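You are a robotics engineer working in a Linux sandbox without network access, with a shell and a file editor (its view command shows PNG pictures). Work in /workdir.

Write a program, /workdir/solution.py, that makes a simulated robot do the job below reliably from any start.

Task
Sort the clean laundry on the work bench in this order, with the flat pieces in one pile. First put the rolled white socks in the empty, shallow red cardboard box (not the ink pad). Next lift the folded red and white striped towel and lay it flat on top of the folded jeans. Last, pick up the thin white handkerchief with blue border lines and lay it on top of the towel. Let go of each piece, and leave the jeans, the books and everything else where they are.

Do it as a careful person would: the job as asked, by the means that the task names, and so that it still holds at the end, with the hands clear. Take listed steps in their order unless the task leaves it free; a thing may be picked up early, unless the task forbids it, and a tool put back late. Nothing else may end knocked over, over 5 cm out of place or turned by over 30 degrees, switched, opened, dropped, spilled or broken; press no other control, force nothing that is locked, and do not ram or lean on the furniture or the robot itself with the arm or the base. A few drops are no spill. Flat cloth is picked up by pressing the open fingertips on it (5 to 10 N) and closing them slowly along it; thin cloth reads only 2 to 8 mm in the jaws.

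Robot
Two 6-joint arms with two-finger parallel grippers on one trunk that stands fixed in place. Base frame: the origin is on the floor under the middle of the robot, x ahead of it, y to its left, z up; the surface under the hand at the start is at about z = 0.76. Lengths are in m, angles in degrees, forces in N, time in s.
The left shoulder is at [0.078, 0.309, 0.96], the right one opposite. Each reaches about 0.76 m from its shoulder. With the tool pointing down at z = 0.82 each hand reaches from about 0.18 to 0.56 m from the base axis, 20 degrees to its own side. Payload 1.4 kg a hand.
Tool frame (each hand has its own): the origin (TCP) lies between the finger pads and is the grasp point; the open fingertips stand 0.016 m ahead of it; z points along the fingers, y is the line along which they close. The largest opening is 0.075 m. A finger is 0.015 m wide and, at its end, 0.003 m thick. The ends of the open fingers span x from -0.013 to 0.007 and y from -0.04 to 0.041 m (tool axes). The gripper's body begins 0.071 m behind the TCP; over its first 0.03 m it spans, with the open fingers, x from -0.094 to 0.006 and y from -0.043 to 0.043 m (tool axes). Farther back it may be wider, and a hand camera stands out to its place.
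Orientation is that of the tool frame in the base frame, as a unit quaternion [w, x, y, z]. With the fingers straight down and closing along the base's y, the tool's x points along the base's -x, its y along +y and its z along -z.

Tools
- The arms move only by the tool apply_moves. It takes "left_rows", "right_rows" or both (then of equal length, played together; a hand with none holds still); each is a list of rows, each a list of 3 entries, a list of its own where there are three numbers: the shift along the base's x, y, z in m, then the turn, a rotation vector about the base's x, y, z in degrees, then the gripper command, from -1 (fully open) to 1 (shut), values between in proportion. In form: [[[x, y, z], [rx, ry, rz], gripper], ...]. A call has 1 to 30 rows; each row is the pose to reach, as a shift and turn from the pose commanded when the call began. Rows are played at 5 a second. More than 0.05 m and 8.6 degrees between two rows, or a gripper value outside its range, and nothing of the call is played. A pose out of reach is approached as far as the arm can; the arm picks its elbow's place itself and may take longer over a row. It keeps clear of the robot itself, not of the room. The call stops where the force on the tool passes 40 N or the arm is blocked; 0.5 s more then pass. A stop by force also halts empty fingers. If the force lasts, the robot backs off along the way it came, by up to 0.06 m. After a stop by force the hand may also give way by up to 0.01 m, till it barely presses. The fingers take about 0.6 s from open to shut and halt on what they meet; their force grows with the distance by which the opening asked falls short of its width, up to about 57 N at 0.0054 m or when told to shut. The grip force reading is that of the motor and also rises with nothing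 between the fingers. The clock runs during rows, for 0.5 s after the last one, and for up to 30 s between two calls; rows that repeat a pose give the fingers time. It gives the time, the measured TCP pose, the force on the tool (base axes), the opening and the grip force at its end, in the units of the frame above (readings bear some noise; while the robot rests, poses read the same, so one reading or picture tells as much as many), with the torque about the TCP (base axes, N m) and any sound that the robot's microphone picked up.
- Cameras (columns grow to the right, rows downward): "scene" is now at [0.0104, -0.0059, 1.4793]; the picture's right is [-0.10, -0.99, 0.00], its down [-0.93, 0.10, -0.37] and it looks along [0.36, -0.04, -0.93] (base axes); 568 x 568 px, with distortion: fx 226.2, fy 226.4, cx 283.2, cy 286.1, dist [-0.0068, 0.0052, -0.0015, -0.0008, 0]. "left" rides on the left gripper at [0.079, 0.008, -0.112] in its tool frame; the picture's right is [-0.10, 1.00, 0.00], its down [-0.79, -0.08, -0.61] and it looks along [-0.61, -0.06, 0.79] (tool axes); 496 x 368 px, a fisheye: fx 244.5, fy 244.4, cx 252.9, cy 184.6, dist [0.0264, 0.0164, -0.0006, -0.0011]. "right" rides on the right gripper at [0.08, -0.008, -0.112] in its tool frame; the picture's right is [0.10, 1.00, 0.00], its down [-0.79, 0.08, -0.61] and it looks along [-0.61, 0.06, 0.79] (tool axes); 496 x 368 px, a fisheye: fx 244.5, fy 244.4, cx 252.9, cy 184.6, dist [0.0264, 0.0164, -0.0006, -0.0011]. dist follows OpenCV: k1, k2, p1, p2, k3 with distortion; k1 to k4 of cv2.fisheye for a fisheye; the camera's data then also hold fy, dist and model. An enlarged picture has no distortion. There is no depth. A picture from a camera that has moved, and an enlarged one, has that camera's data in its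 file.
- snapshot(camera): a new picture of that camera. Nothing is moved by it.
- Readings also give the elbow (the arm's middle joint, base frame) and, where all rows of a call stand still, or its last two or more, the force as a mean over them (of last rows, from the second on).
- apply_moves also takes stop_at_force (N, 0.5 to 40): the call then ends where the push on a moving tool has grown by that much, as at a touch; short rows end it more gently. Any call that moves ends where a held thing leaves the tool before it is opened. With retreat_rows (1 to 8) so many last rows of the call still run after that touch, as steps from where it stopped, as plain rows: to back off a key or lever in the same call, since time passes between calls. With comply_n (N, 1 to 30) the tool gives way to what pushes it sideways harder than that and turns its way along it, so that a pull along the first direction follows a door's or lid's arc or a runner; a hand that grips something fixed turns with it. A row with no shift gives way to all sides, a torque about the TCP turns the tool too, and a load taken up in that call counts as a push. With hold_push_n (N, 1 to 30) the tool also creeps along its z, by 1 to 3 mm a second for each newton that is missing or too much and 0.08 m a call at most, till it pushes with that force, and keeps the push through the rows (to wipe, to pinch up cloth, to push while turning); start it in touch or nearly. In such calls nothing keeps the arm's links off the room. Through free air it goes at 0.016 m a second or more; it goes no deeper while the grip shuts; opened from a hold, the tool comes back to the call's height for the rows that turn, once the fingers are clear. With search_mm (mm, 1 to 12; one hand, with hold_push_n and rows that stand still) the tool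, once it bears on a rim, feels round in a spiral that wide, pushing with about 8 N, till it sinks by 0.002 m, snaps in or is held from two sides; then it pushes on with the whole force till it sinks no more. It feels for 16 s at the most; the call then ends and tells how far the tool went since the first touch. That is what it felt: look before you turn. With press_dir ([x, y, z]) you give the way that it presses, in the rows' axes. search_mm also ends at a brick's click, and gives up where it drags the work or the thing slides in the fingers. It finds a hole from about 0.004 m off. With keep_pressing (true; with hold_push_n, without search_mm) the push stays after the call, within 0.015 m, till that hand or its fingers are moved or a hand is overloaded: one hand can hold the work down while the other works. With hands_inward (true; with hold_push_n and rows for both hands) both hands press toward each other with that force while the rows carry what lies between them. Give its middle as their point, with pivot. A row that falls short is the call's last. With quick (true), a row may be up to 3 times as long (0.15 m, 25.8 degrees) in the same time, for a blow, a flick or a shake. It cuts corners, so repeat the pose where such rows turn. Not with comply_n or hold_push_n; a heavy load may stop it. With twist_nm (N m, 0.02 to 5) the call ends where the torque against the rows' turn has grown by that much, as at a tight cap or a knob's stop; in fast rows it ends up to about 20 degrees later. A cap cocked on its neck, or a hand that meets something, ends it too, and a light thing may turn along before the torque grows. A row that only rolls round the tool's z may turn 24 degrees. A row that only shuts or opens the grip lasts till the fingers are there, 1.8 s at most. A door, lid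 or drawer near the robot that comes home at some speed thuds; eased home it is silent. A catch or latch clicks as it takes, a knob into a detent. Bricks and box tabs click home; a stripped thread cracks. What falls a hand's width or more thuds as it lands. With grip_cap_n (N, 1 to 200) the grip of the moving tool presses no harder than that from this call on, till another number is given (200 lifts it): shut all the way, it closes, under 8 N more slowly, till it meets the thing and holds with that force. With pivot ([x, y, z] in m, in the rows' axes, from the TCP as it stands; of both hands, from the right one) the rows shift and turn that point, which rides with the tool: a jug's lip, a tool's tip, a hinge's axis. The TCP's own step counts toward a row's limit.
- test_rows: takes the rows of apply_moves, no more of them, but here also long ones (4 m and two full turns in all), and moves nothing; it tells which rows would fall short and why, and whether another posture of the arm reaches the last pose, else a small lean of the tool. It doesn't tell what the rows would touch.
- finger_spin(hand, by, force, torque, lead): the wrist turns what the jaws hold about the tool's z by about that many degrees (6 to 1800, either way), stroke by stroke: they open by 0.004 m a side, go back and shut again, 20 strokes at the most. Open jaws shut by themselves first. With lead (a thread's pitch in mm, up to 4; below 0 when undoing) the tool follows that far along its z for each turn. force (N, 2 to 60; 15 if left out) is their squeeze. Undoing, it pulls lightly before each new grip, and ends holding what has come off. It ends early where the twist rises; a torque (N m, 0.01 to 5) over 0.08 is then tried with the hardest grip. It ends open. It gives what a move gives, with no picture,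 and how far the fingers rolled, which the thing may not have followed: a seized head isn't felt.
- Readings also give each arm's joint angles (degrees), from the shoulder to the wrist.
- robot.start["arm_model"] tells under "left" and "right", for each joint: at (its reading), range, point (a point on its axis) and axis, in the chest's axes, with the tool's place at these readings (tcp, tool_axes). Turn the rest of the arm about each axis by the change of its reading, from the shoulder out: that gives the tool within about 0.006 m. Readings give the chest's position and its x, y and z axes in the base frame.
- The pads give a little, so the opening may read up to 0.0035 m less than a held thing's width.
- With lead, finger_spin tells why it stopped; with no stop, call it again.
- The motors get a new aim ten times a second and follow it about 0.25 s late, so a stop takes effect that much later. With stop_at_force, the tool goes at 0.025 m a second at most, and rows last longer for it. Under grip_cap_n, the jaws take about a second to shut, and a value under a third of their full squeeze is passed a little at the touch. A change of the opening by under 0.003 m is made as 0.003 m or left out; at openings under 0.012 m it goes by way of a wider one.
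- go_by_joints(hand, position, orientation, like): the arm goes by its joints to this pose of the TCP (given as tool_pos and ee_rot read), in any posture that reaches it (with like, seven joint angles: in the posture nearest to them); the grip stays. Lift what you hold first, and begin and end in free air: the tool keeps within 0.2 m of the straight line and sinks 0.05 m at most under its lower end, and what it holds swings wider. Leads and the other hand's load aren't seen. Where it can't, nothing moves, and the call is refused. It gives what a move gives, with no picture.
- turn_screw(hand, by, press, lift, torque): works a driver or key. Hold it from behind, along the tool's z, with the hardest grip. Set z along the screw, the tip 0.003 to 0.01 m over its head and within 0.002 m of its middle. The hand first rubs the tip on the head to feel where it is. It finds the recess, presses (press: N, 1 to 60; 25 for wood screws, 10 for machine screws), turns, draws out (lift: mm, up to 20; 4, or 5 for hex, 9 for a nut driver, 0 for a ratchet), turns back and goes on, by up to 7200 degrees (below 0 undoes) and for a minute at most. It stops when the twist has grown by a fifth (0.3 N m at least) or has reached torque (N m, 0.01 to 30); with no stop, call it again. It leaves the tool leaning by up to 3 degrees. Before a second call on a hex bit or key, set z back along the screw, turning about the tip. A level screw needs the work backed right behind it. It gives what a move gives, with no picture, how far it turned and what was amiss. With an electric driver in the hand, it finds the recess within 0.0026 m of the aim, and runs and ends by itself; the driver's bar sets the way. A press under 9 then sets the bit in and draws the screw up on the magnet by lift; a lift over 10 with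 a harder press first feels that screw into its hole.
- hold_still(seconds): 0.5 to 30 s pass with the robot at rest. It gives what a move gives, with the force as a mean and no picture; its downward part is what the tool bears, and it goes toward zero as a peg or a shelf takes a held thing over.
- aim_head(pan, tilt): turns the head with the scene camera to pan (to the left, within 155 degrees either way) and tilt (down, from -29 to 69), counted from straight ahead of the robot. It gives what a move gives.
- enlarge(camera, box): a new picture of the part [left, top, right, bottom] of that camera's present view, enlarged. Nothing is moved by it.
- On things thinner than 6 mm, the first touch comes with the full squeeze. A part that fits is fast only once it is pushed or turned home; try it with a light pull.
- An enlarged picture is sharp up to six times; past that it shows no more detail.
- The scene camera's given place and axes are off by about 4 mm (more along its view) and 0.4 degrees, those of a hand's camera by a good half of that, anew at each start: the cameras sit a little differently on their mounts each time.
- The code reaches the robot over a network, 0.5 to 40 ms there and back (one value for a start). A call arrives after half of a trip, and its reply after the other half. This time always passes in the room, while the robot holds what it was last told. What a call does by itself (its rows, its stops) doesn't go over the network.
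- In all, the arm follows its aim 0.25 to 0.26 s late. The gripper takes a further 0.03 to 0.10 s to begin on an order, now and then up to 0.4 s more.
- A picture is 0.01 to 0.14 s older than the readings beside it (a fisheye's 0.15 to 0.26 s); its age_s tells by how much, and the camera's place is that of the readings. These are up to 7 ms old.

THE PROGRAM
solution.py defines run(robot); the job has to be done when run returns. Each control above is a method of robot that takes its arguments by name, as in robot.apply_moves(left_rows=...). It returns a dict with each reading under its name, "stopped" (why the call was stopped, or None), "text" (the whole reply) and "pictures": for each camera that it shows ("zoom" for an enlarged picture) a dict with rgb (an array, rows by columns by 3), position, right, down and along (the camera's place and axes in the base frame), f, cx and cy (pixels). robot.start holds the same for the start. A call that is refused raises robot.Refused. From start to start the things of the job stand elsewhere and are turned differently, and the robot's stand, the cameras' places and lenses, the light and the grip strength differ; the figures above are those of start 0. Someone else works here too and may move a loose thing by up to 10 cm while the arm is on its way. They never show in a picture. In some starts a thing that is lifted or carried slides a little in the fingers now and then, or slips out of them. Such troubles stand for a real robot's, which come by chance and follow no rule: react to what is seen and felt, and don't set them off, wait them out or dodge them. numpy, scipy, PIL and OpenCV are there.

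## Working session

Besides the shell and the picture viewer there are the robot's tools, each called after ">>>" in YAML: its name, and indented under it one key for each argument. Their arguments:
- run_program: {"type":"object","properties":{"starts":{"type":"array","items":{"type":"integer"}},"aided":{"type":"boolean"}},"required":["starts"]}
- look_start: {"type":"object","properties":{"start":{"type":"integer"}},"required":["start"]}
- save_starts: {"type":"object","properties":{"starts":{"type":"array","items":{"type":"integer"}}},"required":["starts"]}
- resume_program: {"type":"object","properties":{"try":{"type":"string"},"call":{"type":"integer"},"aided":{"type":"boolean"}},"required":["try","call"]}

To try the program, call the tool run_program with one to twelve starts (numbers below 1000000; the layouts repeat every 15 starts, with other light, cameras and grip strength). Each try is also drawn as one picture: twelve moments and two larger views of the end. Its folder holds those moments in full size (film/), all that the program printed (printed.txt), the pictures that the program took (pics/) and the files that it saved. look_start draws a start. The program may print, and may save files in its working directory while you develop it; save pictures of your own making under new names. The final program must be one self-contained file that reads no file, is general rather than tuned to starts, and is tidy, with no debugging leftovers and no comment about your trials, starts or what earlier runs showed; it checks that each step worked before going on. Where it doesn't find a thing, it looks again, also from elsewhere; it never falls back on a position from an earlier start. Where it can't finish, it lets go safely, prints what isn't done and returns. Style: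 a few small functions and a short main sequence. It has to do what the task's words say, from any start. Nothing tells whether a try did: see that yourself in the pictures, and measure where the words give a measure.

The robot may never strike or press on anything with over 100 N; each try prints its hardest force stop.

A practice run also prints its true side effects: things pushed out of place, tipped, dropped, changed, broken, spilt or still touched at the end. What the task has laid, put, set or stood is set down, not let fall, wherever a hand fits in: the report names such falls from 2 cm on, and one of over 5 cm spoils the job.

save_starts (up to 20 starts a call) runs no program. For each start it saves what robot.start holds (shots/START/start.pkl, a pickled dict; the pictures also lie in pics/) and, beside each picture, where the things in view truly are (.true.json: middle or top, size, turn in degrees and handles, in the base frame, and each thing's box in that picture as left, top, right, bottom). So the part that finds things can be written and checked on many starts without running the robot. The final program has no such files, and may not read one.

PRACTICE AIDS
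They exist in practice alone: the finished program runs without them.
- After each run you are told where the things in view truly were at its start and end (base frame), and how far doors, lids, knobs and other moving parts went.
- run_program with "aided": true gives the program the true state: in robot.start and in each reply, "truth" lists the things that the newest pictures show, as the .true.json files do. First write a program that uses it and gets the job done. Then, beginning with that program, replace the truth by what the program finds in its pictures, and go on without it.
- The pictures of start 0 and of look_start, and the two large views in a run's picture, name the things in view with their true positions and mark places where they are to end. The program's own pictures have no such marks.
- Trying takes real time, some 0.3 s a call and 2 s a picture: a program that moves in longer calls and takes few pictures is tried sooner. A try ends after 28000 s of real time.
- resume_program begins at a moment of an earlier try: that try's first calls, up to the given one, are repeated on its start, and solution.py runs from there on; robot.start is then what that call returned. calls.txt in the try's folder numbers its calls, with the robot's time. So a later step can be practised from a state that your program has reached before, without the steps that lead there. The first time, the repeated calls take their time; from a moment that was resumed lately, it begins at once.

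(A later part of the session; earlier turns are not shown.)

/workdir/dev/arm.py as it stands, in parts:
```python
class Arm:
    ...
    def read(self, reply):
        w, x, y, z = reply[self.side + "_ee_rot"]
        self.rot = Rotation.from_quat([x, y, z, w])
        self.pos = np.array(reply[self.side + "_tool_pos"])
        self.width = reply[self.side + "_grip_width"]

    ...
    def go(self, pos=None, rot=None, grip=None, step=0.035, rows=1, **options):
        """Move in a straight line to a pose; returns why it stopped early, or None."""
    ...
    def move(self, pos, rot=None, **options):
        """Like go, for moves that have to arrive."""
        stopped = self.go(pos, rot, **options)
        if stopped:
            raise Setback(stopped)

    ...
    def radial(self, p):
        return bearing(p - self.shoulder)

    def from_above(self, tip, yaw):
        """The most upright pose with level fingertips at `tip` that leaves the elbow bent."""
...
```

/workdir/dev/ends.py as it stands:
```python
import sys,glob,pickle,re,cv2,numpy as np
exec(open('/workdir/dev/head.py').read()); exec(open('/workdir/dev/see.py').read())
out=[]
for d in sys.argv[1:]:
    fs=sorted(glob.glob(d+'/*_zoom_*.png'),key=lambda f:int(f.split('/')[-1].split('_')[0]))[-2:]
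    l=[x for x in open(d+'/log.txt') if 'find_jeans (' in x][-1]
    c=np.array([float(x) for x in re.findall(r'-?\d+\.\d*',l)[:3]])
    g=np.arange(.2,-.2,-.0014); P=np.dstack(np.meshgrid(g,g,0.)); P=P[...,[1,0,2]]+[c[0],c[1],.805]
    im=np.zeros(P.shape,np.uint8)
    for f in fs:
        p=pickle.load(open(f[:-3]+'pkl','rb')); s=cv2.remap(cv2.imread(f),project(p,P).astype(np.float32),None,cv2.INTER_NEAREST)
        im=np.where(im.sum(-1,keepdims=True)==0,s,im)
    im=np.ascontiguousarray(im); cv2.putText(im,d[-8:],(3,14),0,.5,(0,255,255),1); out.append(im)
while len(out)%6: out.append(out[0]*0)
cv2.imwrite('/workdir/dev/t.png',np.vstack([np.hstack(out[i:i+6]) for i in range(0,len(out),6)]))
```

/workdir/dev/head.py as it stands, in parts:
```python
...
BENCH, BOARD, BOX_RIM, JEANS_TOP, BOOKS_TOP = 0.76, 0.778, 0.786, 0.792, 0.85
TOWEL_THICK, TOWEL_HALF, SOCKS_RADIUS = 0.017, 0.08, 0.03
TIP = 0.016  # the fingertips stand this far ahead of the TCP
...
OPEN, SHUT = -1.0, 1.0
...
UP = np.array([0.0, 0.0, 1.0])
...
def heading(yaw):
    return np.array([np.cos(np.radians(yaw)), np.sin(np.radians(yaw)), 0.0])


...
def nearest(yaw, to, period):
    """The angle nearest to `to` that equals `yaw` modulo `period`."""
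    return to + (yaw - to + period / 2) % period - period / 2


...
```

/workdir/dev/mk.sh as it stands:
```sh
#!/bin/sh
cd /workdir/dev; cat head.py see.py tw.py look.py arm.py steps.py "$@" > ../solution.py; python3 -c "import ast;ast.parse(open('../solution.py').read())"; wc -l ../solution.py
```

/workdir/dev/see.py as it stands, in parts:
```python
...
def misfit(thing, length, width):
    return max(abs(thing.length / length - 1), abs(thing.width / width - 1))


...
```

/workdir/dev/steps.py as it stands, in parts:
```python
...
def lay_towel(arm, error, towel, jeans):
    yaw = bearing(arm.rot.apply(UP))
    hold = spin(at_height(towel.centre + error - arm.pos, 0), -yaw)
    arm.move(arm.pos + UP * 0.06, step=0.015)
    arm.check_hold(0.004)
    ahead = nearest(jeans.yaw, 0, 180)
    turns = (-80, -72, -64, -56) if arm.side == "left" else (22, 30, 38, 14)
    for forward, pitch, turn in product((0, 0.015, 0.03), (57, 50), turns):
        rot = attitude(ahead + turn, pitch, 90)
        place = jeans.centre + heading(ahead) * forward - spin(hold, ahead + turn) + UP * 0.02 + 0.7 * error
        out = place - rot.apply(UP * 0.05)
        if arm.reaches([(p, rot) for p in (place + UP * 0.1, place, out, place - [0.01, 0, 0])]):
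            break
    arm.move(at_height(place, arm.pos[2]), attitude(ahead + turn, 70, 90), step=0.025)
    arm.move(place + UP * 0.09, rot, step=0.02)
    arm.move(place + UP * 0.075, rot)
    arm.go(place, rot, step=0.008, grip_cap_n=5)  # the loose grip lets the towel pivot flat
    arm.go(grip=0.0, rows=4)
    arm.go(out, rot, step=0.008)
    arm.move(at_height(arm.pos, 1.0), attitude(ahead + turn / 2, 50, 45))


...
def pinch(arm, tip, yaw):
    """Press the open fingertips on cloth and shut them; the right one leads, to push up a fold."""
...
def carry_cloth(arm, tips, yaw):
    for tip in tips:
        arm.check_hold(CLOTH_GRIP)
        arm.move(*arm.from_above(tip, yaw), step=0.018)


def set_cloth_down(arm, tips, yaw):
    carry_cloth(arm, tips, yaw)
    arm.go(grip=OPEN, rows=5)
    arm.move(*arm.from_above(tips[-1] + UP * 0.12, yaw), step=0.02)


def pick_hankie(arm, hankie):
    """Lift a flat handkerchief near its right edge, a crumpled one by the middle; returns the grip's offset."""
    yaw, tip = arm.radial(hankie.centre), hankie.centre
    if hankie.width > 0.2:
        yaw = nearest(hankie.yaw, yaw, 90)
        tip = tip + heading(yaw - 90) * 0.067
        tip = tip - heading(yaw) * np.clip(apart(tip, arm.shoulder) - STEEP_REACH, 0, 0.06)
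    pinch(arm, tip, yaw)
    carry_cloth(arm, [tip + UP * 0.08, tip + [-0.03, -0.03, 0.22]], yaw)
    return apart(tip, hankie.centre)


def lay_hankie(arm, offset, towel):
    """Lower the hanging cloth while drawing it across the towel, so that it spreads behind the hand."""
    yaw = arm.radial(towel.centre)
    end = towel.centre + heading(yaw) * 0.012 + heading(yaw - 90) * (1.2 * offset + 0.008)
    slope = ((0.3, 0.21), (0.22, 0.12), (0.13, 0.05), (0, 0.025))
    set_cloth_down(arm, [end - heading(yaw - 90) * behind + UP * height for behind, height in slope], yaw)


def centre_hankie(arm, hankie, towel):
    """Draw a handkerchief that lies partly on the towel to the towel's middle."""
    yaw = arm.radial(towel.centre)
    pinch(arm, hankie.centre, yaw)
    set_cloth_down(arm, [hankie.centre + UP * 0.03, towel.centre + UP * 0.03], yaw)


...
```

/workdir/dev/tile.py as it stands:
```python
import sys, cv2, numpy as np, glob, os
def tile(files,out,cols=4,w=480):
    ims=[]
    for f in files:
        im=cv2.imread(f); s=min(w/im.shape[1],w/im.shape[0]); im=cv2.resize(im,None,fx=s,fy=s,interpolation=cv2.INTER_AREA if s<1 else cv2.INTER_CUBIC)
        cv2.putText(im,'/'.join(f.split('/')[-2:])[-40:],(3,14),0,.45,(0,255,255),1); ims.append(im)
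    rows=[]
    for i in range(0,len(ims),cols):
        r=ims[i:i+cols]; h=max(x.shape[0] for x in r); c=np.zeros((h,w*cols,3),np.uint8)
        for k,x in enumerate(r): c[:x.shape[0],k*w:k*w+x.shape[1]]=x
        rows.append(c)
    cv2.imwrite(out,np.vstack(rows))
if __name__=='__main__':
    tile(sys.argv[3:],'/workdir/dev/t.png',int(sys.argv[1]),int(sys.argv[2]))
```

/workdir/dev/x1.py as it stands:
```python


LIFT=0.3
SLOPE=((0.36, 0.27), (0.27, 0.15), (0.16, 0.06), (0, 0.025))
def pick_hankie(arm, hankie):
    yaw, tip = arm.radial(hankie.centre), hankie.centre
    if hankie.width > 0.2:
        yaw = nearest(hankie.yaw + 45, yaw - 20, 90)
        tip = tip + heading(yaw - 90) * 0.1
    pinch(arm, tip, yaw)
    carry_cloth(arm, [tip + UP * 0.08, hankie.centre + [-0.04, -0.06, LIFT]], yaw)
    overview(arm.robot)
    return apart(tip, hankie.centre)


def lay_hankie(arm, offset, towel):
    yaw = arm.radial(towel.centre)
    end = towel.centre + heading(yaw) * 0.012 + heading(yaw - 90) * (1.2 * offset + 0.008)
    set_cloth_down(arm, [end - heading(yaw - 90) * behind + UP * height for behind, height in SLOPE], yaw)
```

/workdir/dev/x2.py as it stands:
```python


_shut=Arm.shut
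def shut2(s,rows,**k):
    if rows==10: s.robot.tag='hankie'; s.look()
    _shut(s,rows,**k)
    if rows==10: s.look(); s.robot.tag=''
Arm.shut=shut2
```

>>> resume_program:
  try: "019_start86"
  call: 50

```text
start 86: the program ran to its end; ended at 108 s after 33 calls; force stops 0; side effects: none; picture: runs/020_start86/film.png
truly, at the start (base frame, m): rolled socks middle [0.396, 0.263, 0.79], turned -132.0 degrees; red box top [0.397, 0.12, 0.764], turned -98.0 degrees; folded tea towel middle [0.413, -0.429, 0.858], turned -95.0 degrees; folded jeans middle [0.481, -0.125, 0.776], turned -95.0 degrees; handkerchief middle [0.663, 0.174, 0.779], its own corners [[0.55, 0.309, 0.779], [0.53, 0.062, 0.78], [0.778, 0.045, 0.779], [0.798, 0.285, 0.781]], 100% lying open; red card box middle [0.397, 0.12, 0.773], turned -98.0 degrees; book middle [0.424, -0.421, 0.835], turned -95.0 degrees; book middle [0.424, -0.421, 0.805], turned -95.0 degrees; book middle [0.424, -0.421, 0.775], turned -95.0 degrees; left bench drawer middle [0.469, 0.203, 0.645], slid to 0.0 (shut 0.0, open 0.32); table ironing board middle [0.672, 0.275, 0.769], turned -95.0 degrees
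truly, at the end (base frame, m): rolled socks middle [0.387, 0.134, 0.795], turned 175.0 degrees; red box top [0.397, 0.12, 0.764], turned -98.0 degrees; folded tea towel middle [0.494, -0.11, 0.8], turned -83.0 degrees; folded jeans middle [0.481, -0.124, 0.776], turned -95.0 degrees; handkerchief middle [0.483, -0.107, 0.808], its own corners [[0.376, 0.001, 0.792], [0.446, -0.148, 0.817], [0.581, -0.104, 0.792], [0.59, -0.002, 0.798]], 65% lying open; recipe card middle [0.26, -0.627, 0.761], turned -95.0 degrees; book middle [0.425, -0.422, 0.835], turned -95.0 degrees; book middle [0.424, -0.421, 0.805], turned -95.0 degrees; recipe card middle [0.365, -0.636, 0.761], turned -95.0 degrees; book middle [0.424, -0.421, 0.775], turned -95.0 degrees; cassette middle [0.505, -0.579, 0.764], turned -105.0 degrees; cassette middle [0.489, -0.708, 0.764], turned -87.0 degrees; right bench drawer middle [0.415, -0.405, 0.645], slid to 0.0 (shut 0.0, open 0.32)
truly, parts that move: left bench drawer slides from 0 (shut) to 320 (open) mm: 0 at the start, 0 to 0 on the way, 0 at the end; right bench drawer slides from 0 (shut) to 320 (open) mm: 0 at the start, 0 to 0 on the way, 0 at the end; iron heat dial turns from 0 (shut) to 270 (open) degrees: 0 at the start, 0 to 0 on the way, 0 at the end; disc player play key slides from 0 (shut) to 2 (open) mm: -0 at the start, -0 to -0 on the way, -0 at the end; disc player open catch slides from 0 (shut) to 6 (open) mm: -0 at the start, -0 to -0 on the way, -0 at the end; disc player skip key slides from 0 (shut) to 2 (open) mm: -0 at the start, -0 to -0 on the way, -0 at the end
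The laundry is sorted.
```

>>> resume_program:
  try: "019_start79"
  call: 54

```text
start 79: the program ran to its end; ended at 112 s after 34 calls; force stops 0; side effects: none; picture: runs/021_start79/film.png
truly, at the start (base frame, m): rolled socks middle [0.382, 0.45, 0.79], turned 91.0 degrees; red box top [0.301, 0.178, 0.764], turned 63.0 degrees; folded tea towel middle [0.366, -0.39, 0.858], turned -95.0 degrees; folded jeans middle [0.432, -0.086, 0.776], turned -95.0 degrees; handkerchief middle [0.613, 0.214, 0.779], its own corners [[0.499, 0.349, 0.779], [0.481, 0.101, 0.78], [0.728, 0.085, 0.779], [0.747, 0.326, 0.781]], 100% lying open; red card box middle [0.301, 0.178, 0.773], turned 63.0 degrees; book middle [0.377, -0.382, 0.835], turned -95.0 degrees; left bench drawer middle [0.419, 0.241, 0.645], slid to 0.0 (shut 0.0, open 0.32); book middle [0.377, -0.382, 0.805], turned -95.0 degrees; book middle [0.377, -0.382, 0.775], turned -95.0 degrees; table ironing board middle [0.622, 0.314, 0.769], turned -95.0 degrees
truly, at the end (base frame, m): rolled socks middle [0.296, 0.181, 0.795], turned -25.0 degrees; folded tea towel middle [0.437, -0.094, 0.8], turned -82.0 degrees; folded jeans middle [0.432, -0.086, 0.776], turned -95.0 degrees; handkerchief middle [0.429, -0.121, 0.81], its own corners [[0.373, 0.005, 0.792], [0.381, -0.164, 0.811], [0.443, -0.101, 0.81], [0.544, -0.026, 0.792]], 60% lying open; recipe card middle [0.213, -0.589, 0.761], turned -95.0 degrees; book middle [0.378, -0.383, 0.835], turned -95.0 degrees; book middle [0.377, -0.382, 0.805], turned -95.0 degrees; recipe card middle [0.318, -0.598, 0.761], turned -95.0 degrees; book middle [0.377, -0.382, 0.775], turned -95.0 degrees; cassette middle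 [0.458, -0.54, 0.764], turned -105.0 degrees; cassette middle [0.442, -0.669, 0.764], turned -87.0 degrees; red card box middle [0.301, 0.178, 0.773], turned 63.0 degrees; disc player play key middle [0.589, -0.536, 0.801], slid to -0.0 (shut 0.0, open 0.002); disc player skip key middle [0.587, -0.565, 0.801], slid to -0.0 (shut 0.0, open 0.002); cassette middle [0.532, -0.672, 0.764], turned -100.0 degrees
truly, parts that move: left bench drawer slides from 0 (shut) to 320 (open) mm: 0 at the start, 0 to 0 on the way, 0 at the end; right bench drawer slides from 0 (shut) to 320 (open) mm: 0 at the start, 0 to 0 on the way, 0 at the end; disc player play key slides from 0 (shut) to 2 (open) mm: -0 at the start, -0 to -0 on the way, -0 at the end; disc player skip key slides from 0 (shut) to 2 (open) mm: -0 at the start, -0 to -0 on the way, -0 at the end; iron heat dial turns from 0 (shut) to 270 (open) degrees: 0 at the start, 0 to 0 on the way, 0 at the end; disc player open catch slides from 0 (shut) to 6 (open) mm: -0 at the start, -0 to -0 on the way, -0 at the end
The laundry is sorted.
```

```bash
cd /workdir/runs; python3 ../dev/tile.py 4 380 $(for d in 020_start86 021_start79; do ls $d/0[789]*.png $d/11*.png; done); grep -h '!' 02[01]_*/log.txt
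```

```text
    ! left hand out of reach, approached as far as the arm can: row 13 (row 13: the arm can't take that pose from this posture; short by 0.01 m and 1.0 degrees)
    ! left hand out of reach, approached as far as the arm can: row 14 (row 14: the arm can't take that pose from this posture; short by 0.01 m and 1.0 degrees)
```

View /workdir/dev/t.png

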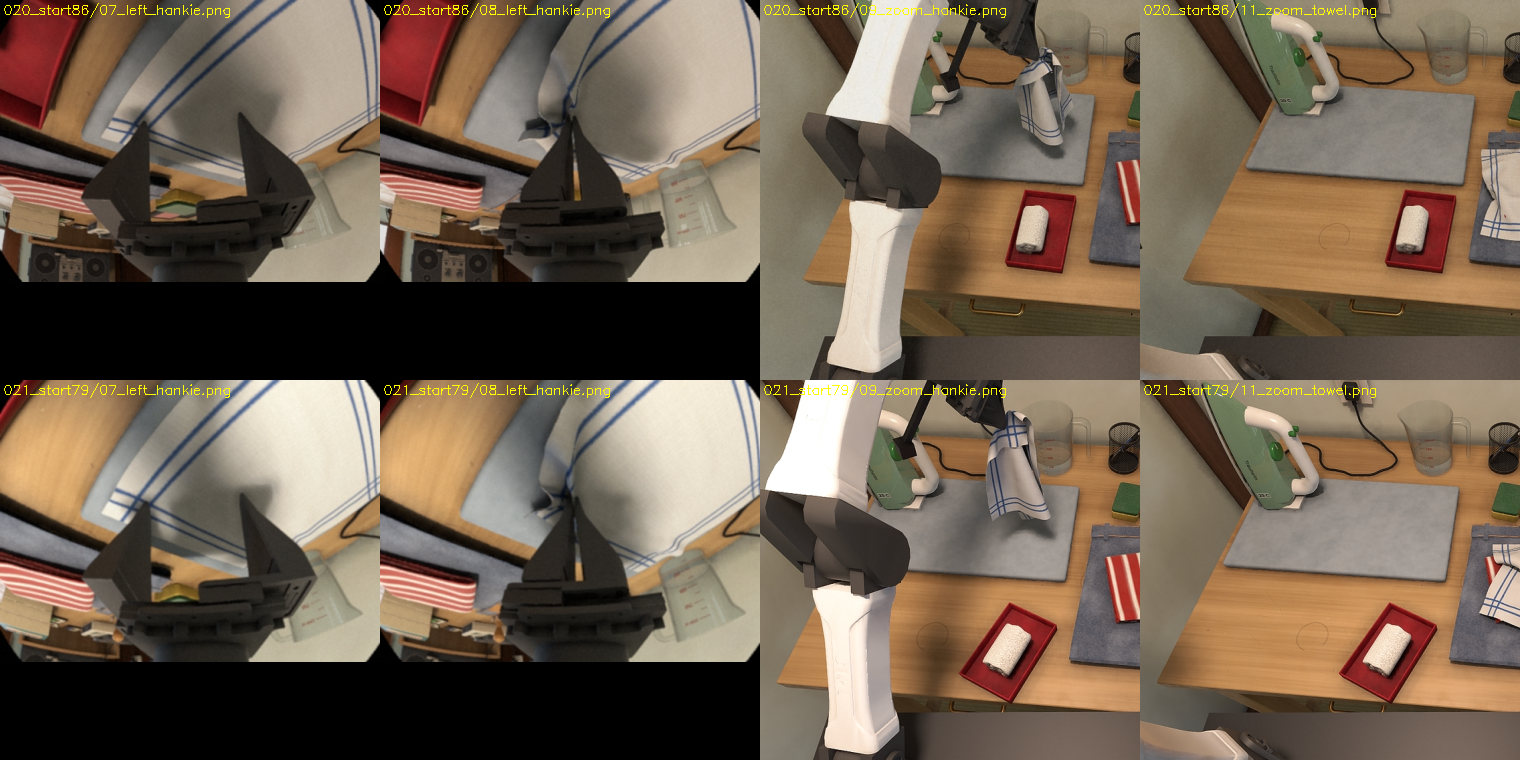

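```bash
cd /workdir/dev; python3 - <<'E'
s=open('x1.py').read()
s=s.replace("LIFT=0.3","LIFT=0.19").replace("((0.36, 0.27), (0.27, 0.15), (0.16, 0.06), (0, 0.025))","((0.28, 0.15), (0.15, 0.07), (0, 0.028))").replace("hankie.centre + [-0.04, -0.06, LIFT]","tip + UP * LIFT")
open('x1.py','w').write(s)
s=open('steps.py').read()
s=s.replace("""    arm.go(grip=OPEN, rows=5)
    arm.move(*arm.from_above(tips[-1]""","""    arm.go(grip=0.0, rows=4)
    arm.move(*arm.from_above(tips[-1]""")
open('steps.py','w').write(s)
E
sh mk.sh x1.py x2.py spy.py
```

```text
588 ../solution.py
```

>>> resume_program:
  try: "019_start86"
  call: 50

```text
start 86: the program ran to its end; ended at 99 s after 31 calls; force stops 0; side effects: none; picture: runs/022_start86/film.png
truly, at the start (base frame, m): rolled socks middle [0.396, 0.263, 0.79], turned -132.0 degrees; red box top [0.397, 0.12, 0.764], turned -98.0 degrees; folded tea towel middle [0.413, -0.429, 0.858], turned -95.0 degrees; folded jeans middle [0.481, -0.125, 0.776], turned -95.0 degrees; handkerchief middle [0.663, 0.174, 0.779], its own corners [[0.55, 0.309, 0.779], [0.53, 0.062, 0.78], [0.778, 0.045, 0.779], [0.798, 0.285, 0.781]], 100% lying open; red card box middle [0.397, 0.12, 0.773], turned -98.0 degrees; book middle [0.424, -0.421, 0.835], turned -95.0 degrees; book middle [0.424, -0.421, 0.805], turned -95.0 degrees; book middle [0.424, -0.421, 0.775], turned -95.0 degrees; left bench drawer middle [0.469, 0.203, 0.645], slid to 0.0 (shut 0.0, open 0.32); table ironing board middle [0.672, 0.275, 0.769], turned -95.0 degrees
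truly, at the end (base frame, m): rolled socks middle [0.387, 0.134, 0.795], turned 175.0 degrees; red box top [0.397, 0.12, 0.764], turned -98.0 degrees; folded tea towel middle [0.483, -0.118, 0.8], turned -83.0 degrees; folded jeans middle [0.481, -0.124, 0.776], turned -95.0 degrees; handkerchief middle [0.463, -0.11, 0.809], its own corners [[0.434, -0.026, 0.794], [0.437, -0.165, 0.816], [0.514, -0.073, 0.808], [0.584, -0.008, 0.792]], 56% lying open; recipe card middle [0.26, -0.627, 0.761], turned -95.0 degrees; book middle [0.425, -0.422, 0.835], turned -95.0 degrees; book middle [0.424, -0.421, 0.805], turned -95.0 degrees; recipe card middle [0.365, -0.636, 0.761], turned -95.0 degrees; book middle [0.424, -0.421, 0.775], turned -95.0 degrees; cassette middle [0.505, -0.579, 0.764], turned -105.0 degrees; cassette middle [0.489, -0.708, 0.764], turned -87.0 degrees; right bench drawer middle [0.415, -0.405, 0.645], slid to 0.0 (shut 0.0, open 0.32)
truly, parts that move: left bench drawer slides from 0 (shut) to 320 (open) mm: 0 at the start, 0 to 0 on the way, 0 at the end; right bench drawer slides from 0 (shut) to 320 (open) mm: 0 at the start, 0 to 0 on the way, 0 at the end; iron heat dial turns from 0 (shut) to 270 (open) degrees: 0 at the start, 0 to 0 on the way, 0 at the end
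The laundry is sorted.
```

>>> resume_program:
  try: "019_start79"
  call: 54

```text
start 79: the program ran to its end; ended at 113 s after 33 calls; force stops 0; side effects: none; picture: runs/023_start79/film.png
truly, at the start (base frame, m): rolled socks middle [0.382, 0.45, 0.79], turned 91.0 degrees; red box top [0.301, 0.178, 0.764], turned 63.0 degrees; folded tea towel middle [0.366, -0.39, 0.858], turned -95.0 degrees; folded jeans middle [0.432, -0.086, 0.776], turned -95.0 degrees; handkerchief middle [0.613, 0.214, 0.779], its own corners [[0.499, 0.349, 0.779], [0.481, 0.101, 0.78], [0.728, 0.085, 0.779], [0.747, 0.326, 0.781]], 100% lying open; red card box middle [0.301, 0.178, 0.773], turned 63.0 degrees; book middle [0.377, -0.382, 0.835], turned -95.0 degrees; left bench drawer middle [0.419, 0.241, 0.645], slid to 0.0 (shut 0.0, open 0.32); book middle [0.377, -0.382, 0.805], turned -95.0 degrees; book middle [0.377, -0.382, 0.775], turned -95.0 degrees; table ironing board middle [0.622, 0.314, 0.769], turned -95.0 degrees
truly, at the end (base frame, m): rolled socks middle [0.296, 0.181, 0.795], turned -25.0 degrees; folded tea towel middle [0.437, -0.094, 0.8], turned -82.0 degrees; folded jeans middle [0.432, -0.086, 0.776], turned -95.0 degrees; handkerchief middle [0.421, -0.118, 0.808], its own corners [[0.379, -0.005, 0.796], [0.387, -0.166, 0.811], [0.484, -0.108, 0.808], [0.544, -0.018, 0.792]], 62% lying open; recipe card middle [0.213, -0.589, 0.761], turned -95.0 degrees; book middle [0.378, -0.383, 0.835], turned -95.0 degrees; book middle [0.377, -0.382, 0.805], turned -95.0 degrees; recipe card middle [0.318, -0.598, 0.761], turned -95.0 degrees; book middle [0.377, -0.382, 0.775], turned -95.0 degrees; cassette middle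 [0.458, -0.54, 0.764], turned -105.0 degrees; cassette middle [0.442, -0.669, 0.764], turned -87.0 degrees; red card box middle [0.301, 0.178, 0.773], turned 63.0 degrees; disc player play key middle [0.589, -0.536, 0.801], slid to -0.0 (shut 0.0, open 0.002); disc player skip key middle [0.587, -0.565, 0.801], slid to -0.0 (shut 0.0, open 0.002); cassette middle [0.532, -0.672, 0.764], turned -100.0 degrees
truly, parts that move: left bench drawer slides from 0 (shut) to 320 (open) mm: 0 at the start, 0 to 0 on the way, 0 at the end; disc player play key slides from 0 (shut) to 2 (open) mm: -0 at the start, -0 to -0 on the way, -0 at the end; disc player skip key slides from 0 (shut) to 2 (open) mm: -0 at the start, -0 to -0 on the way, -0 at the end; iron heat dial turns from 0 (shut) to 270 (open) degrees: 0 at the start, 0 to 0 on the way, 0 at the end
The laundry is sorted.
```

```bash
cd /workdir/runs; python3 ../dev/ends.py 020_* 021_* 022_* 023_*; grep -h '!' 02[23]_*/log.txt
```

```text
(no output)
```

View /workdir/dev/t.png

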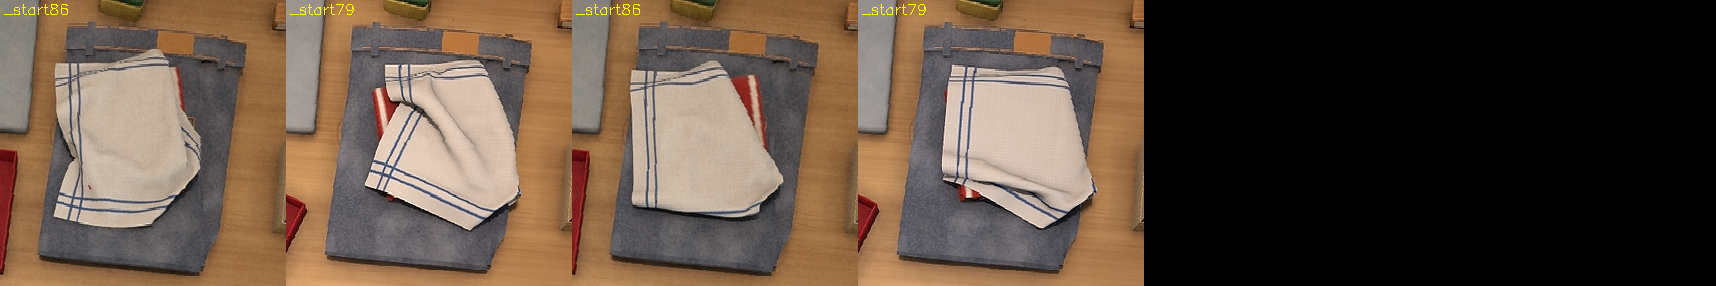

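```bash
cd /workdir/dev; python3 - <<'E'
s=open('steps.py').read()
a=s.index('def pick_hankie'); b=s.index('def centre_hankie')
s=s[:a]+'''def pick_hankie(arm, hankie):
    """Lift a flat handkerchief by its near right corner, a crumpled one by the middle; returns the grip's offset."""
    yaw, offset = arm.radial(hankie.centre), 0.0
    if misfit(hankie, HANKIE_SIDE, HANKIE_SIDE) < 0.1:
        yaw, offset = nearest(hankie.yaw + 45, yaw - 20, 90), 0.1
    tip = hankie.centre + heading(yaw - 90) * offset
    pinch(arm, tip, yaw)
    carry_cloth(arm, [tip + UP * height for height in (0.08, 0.17, 0.19 + offset)], yaw)
    return offset


def lay_hankie(arm, offset, towel):
    """Lower the hanging cloth while drawing it across the towel, so that it spreads behind the hand."""
    yaw = arm.radial(towel.centre)
    end = towel.centre + heading(yaw) * 0.012 + heading(yaw - 90) * (offset + 0.014)
    slope = ((0.32, 0.16 + offset), (0.27, 0.15), (0.16, 0.06), (0, 0.028))
    set_cloth_down(arm, [end - heading(yaw - 90) * behind + UP * height for behind, height in slope], yaw)


'''+s[b:]
open('steps.py','w').write(s)
h=open('head.py').read()
h=h.replace("TOWEL_THICK, TOWEL_HALF, SOCKS_RADIUS = 0.017, 0.08, 0.03","TOWEL_THICK, TOWEL_HALF, SOCKS_RADIUS, HANKIE_SIDE = 0.017, 0.08, 0.03, 0.25")
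h='\n'.join(l for l in h.split('\n') if not l.startswith('STEEP_REACH'))
open('head.py','w').write(h)
E
sh mk.sh x2.py spy.py
```

```text
567 ../solution.py
```

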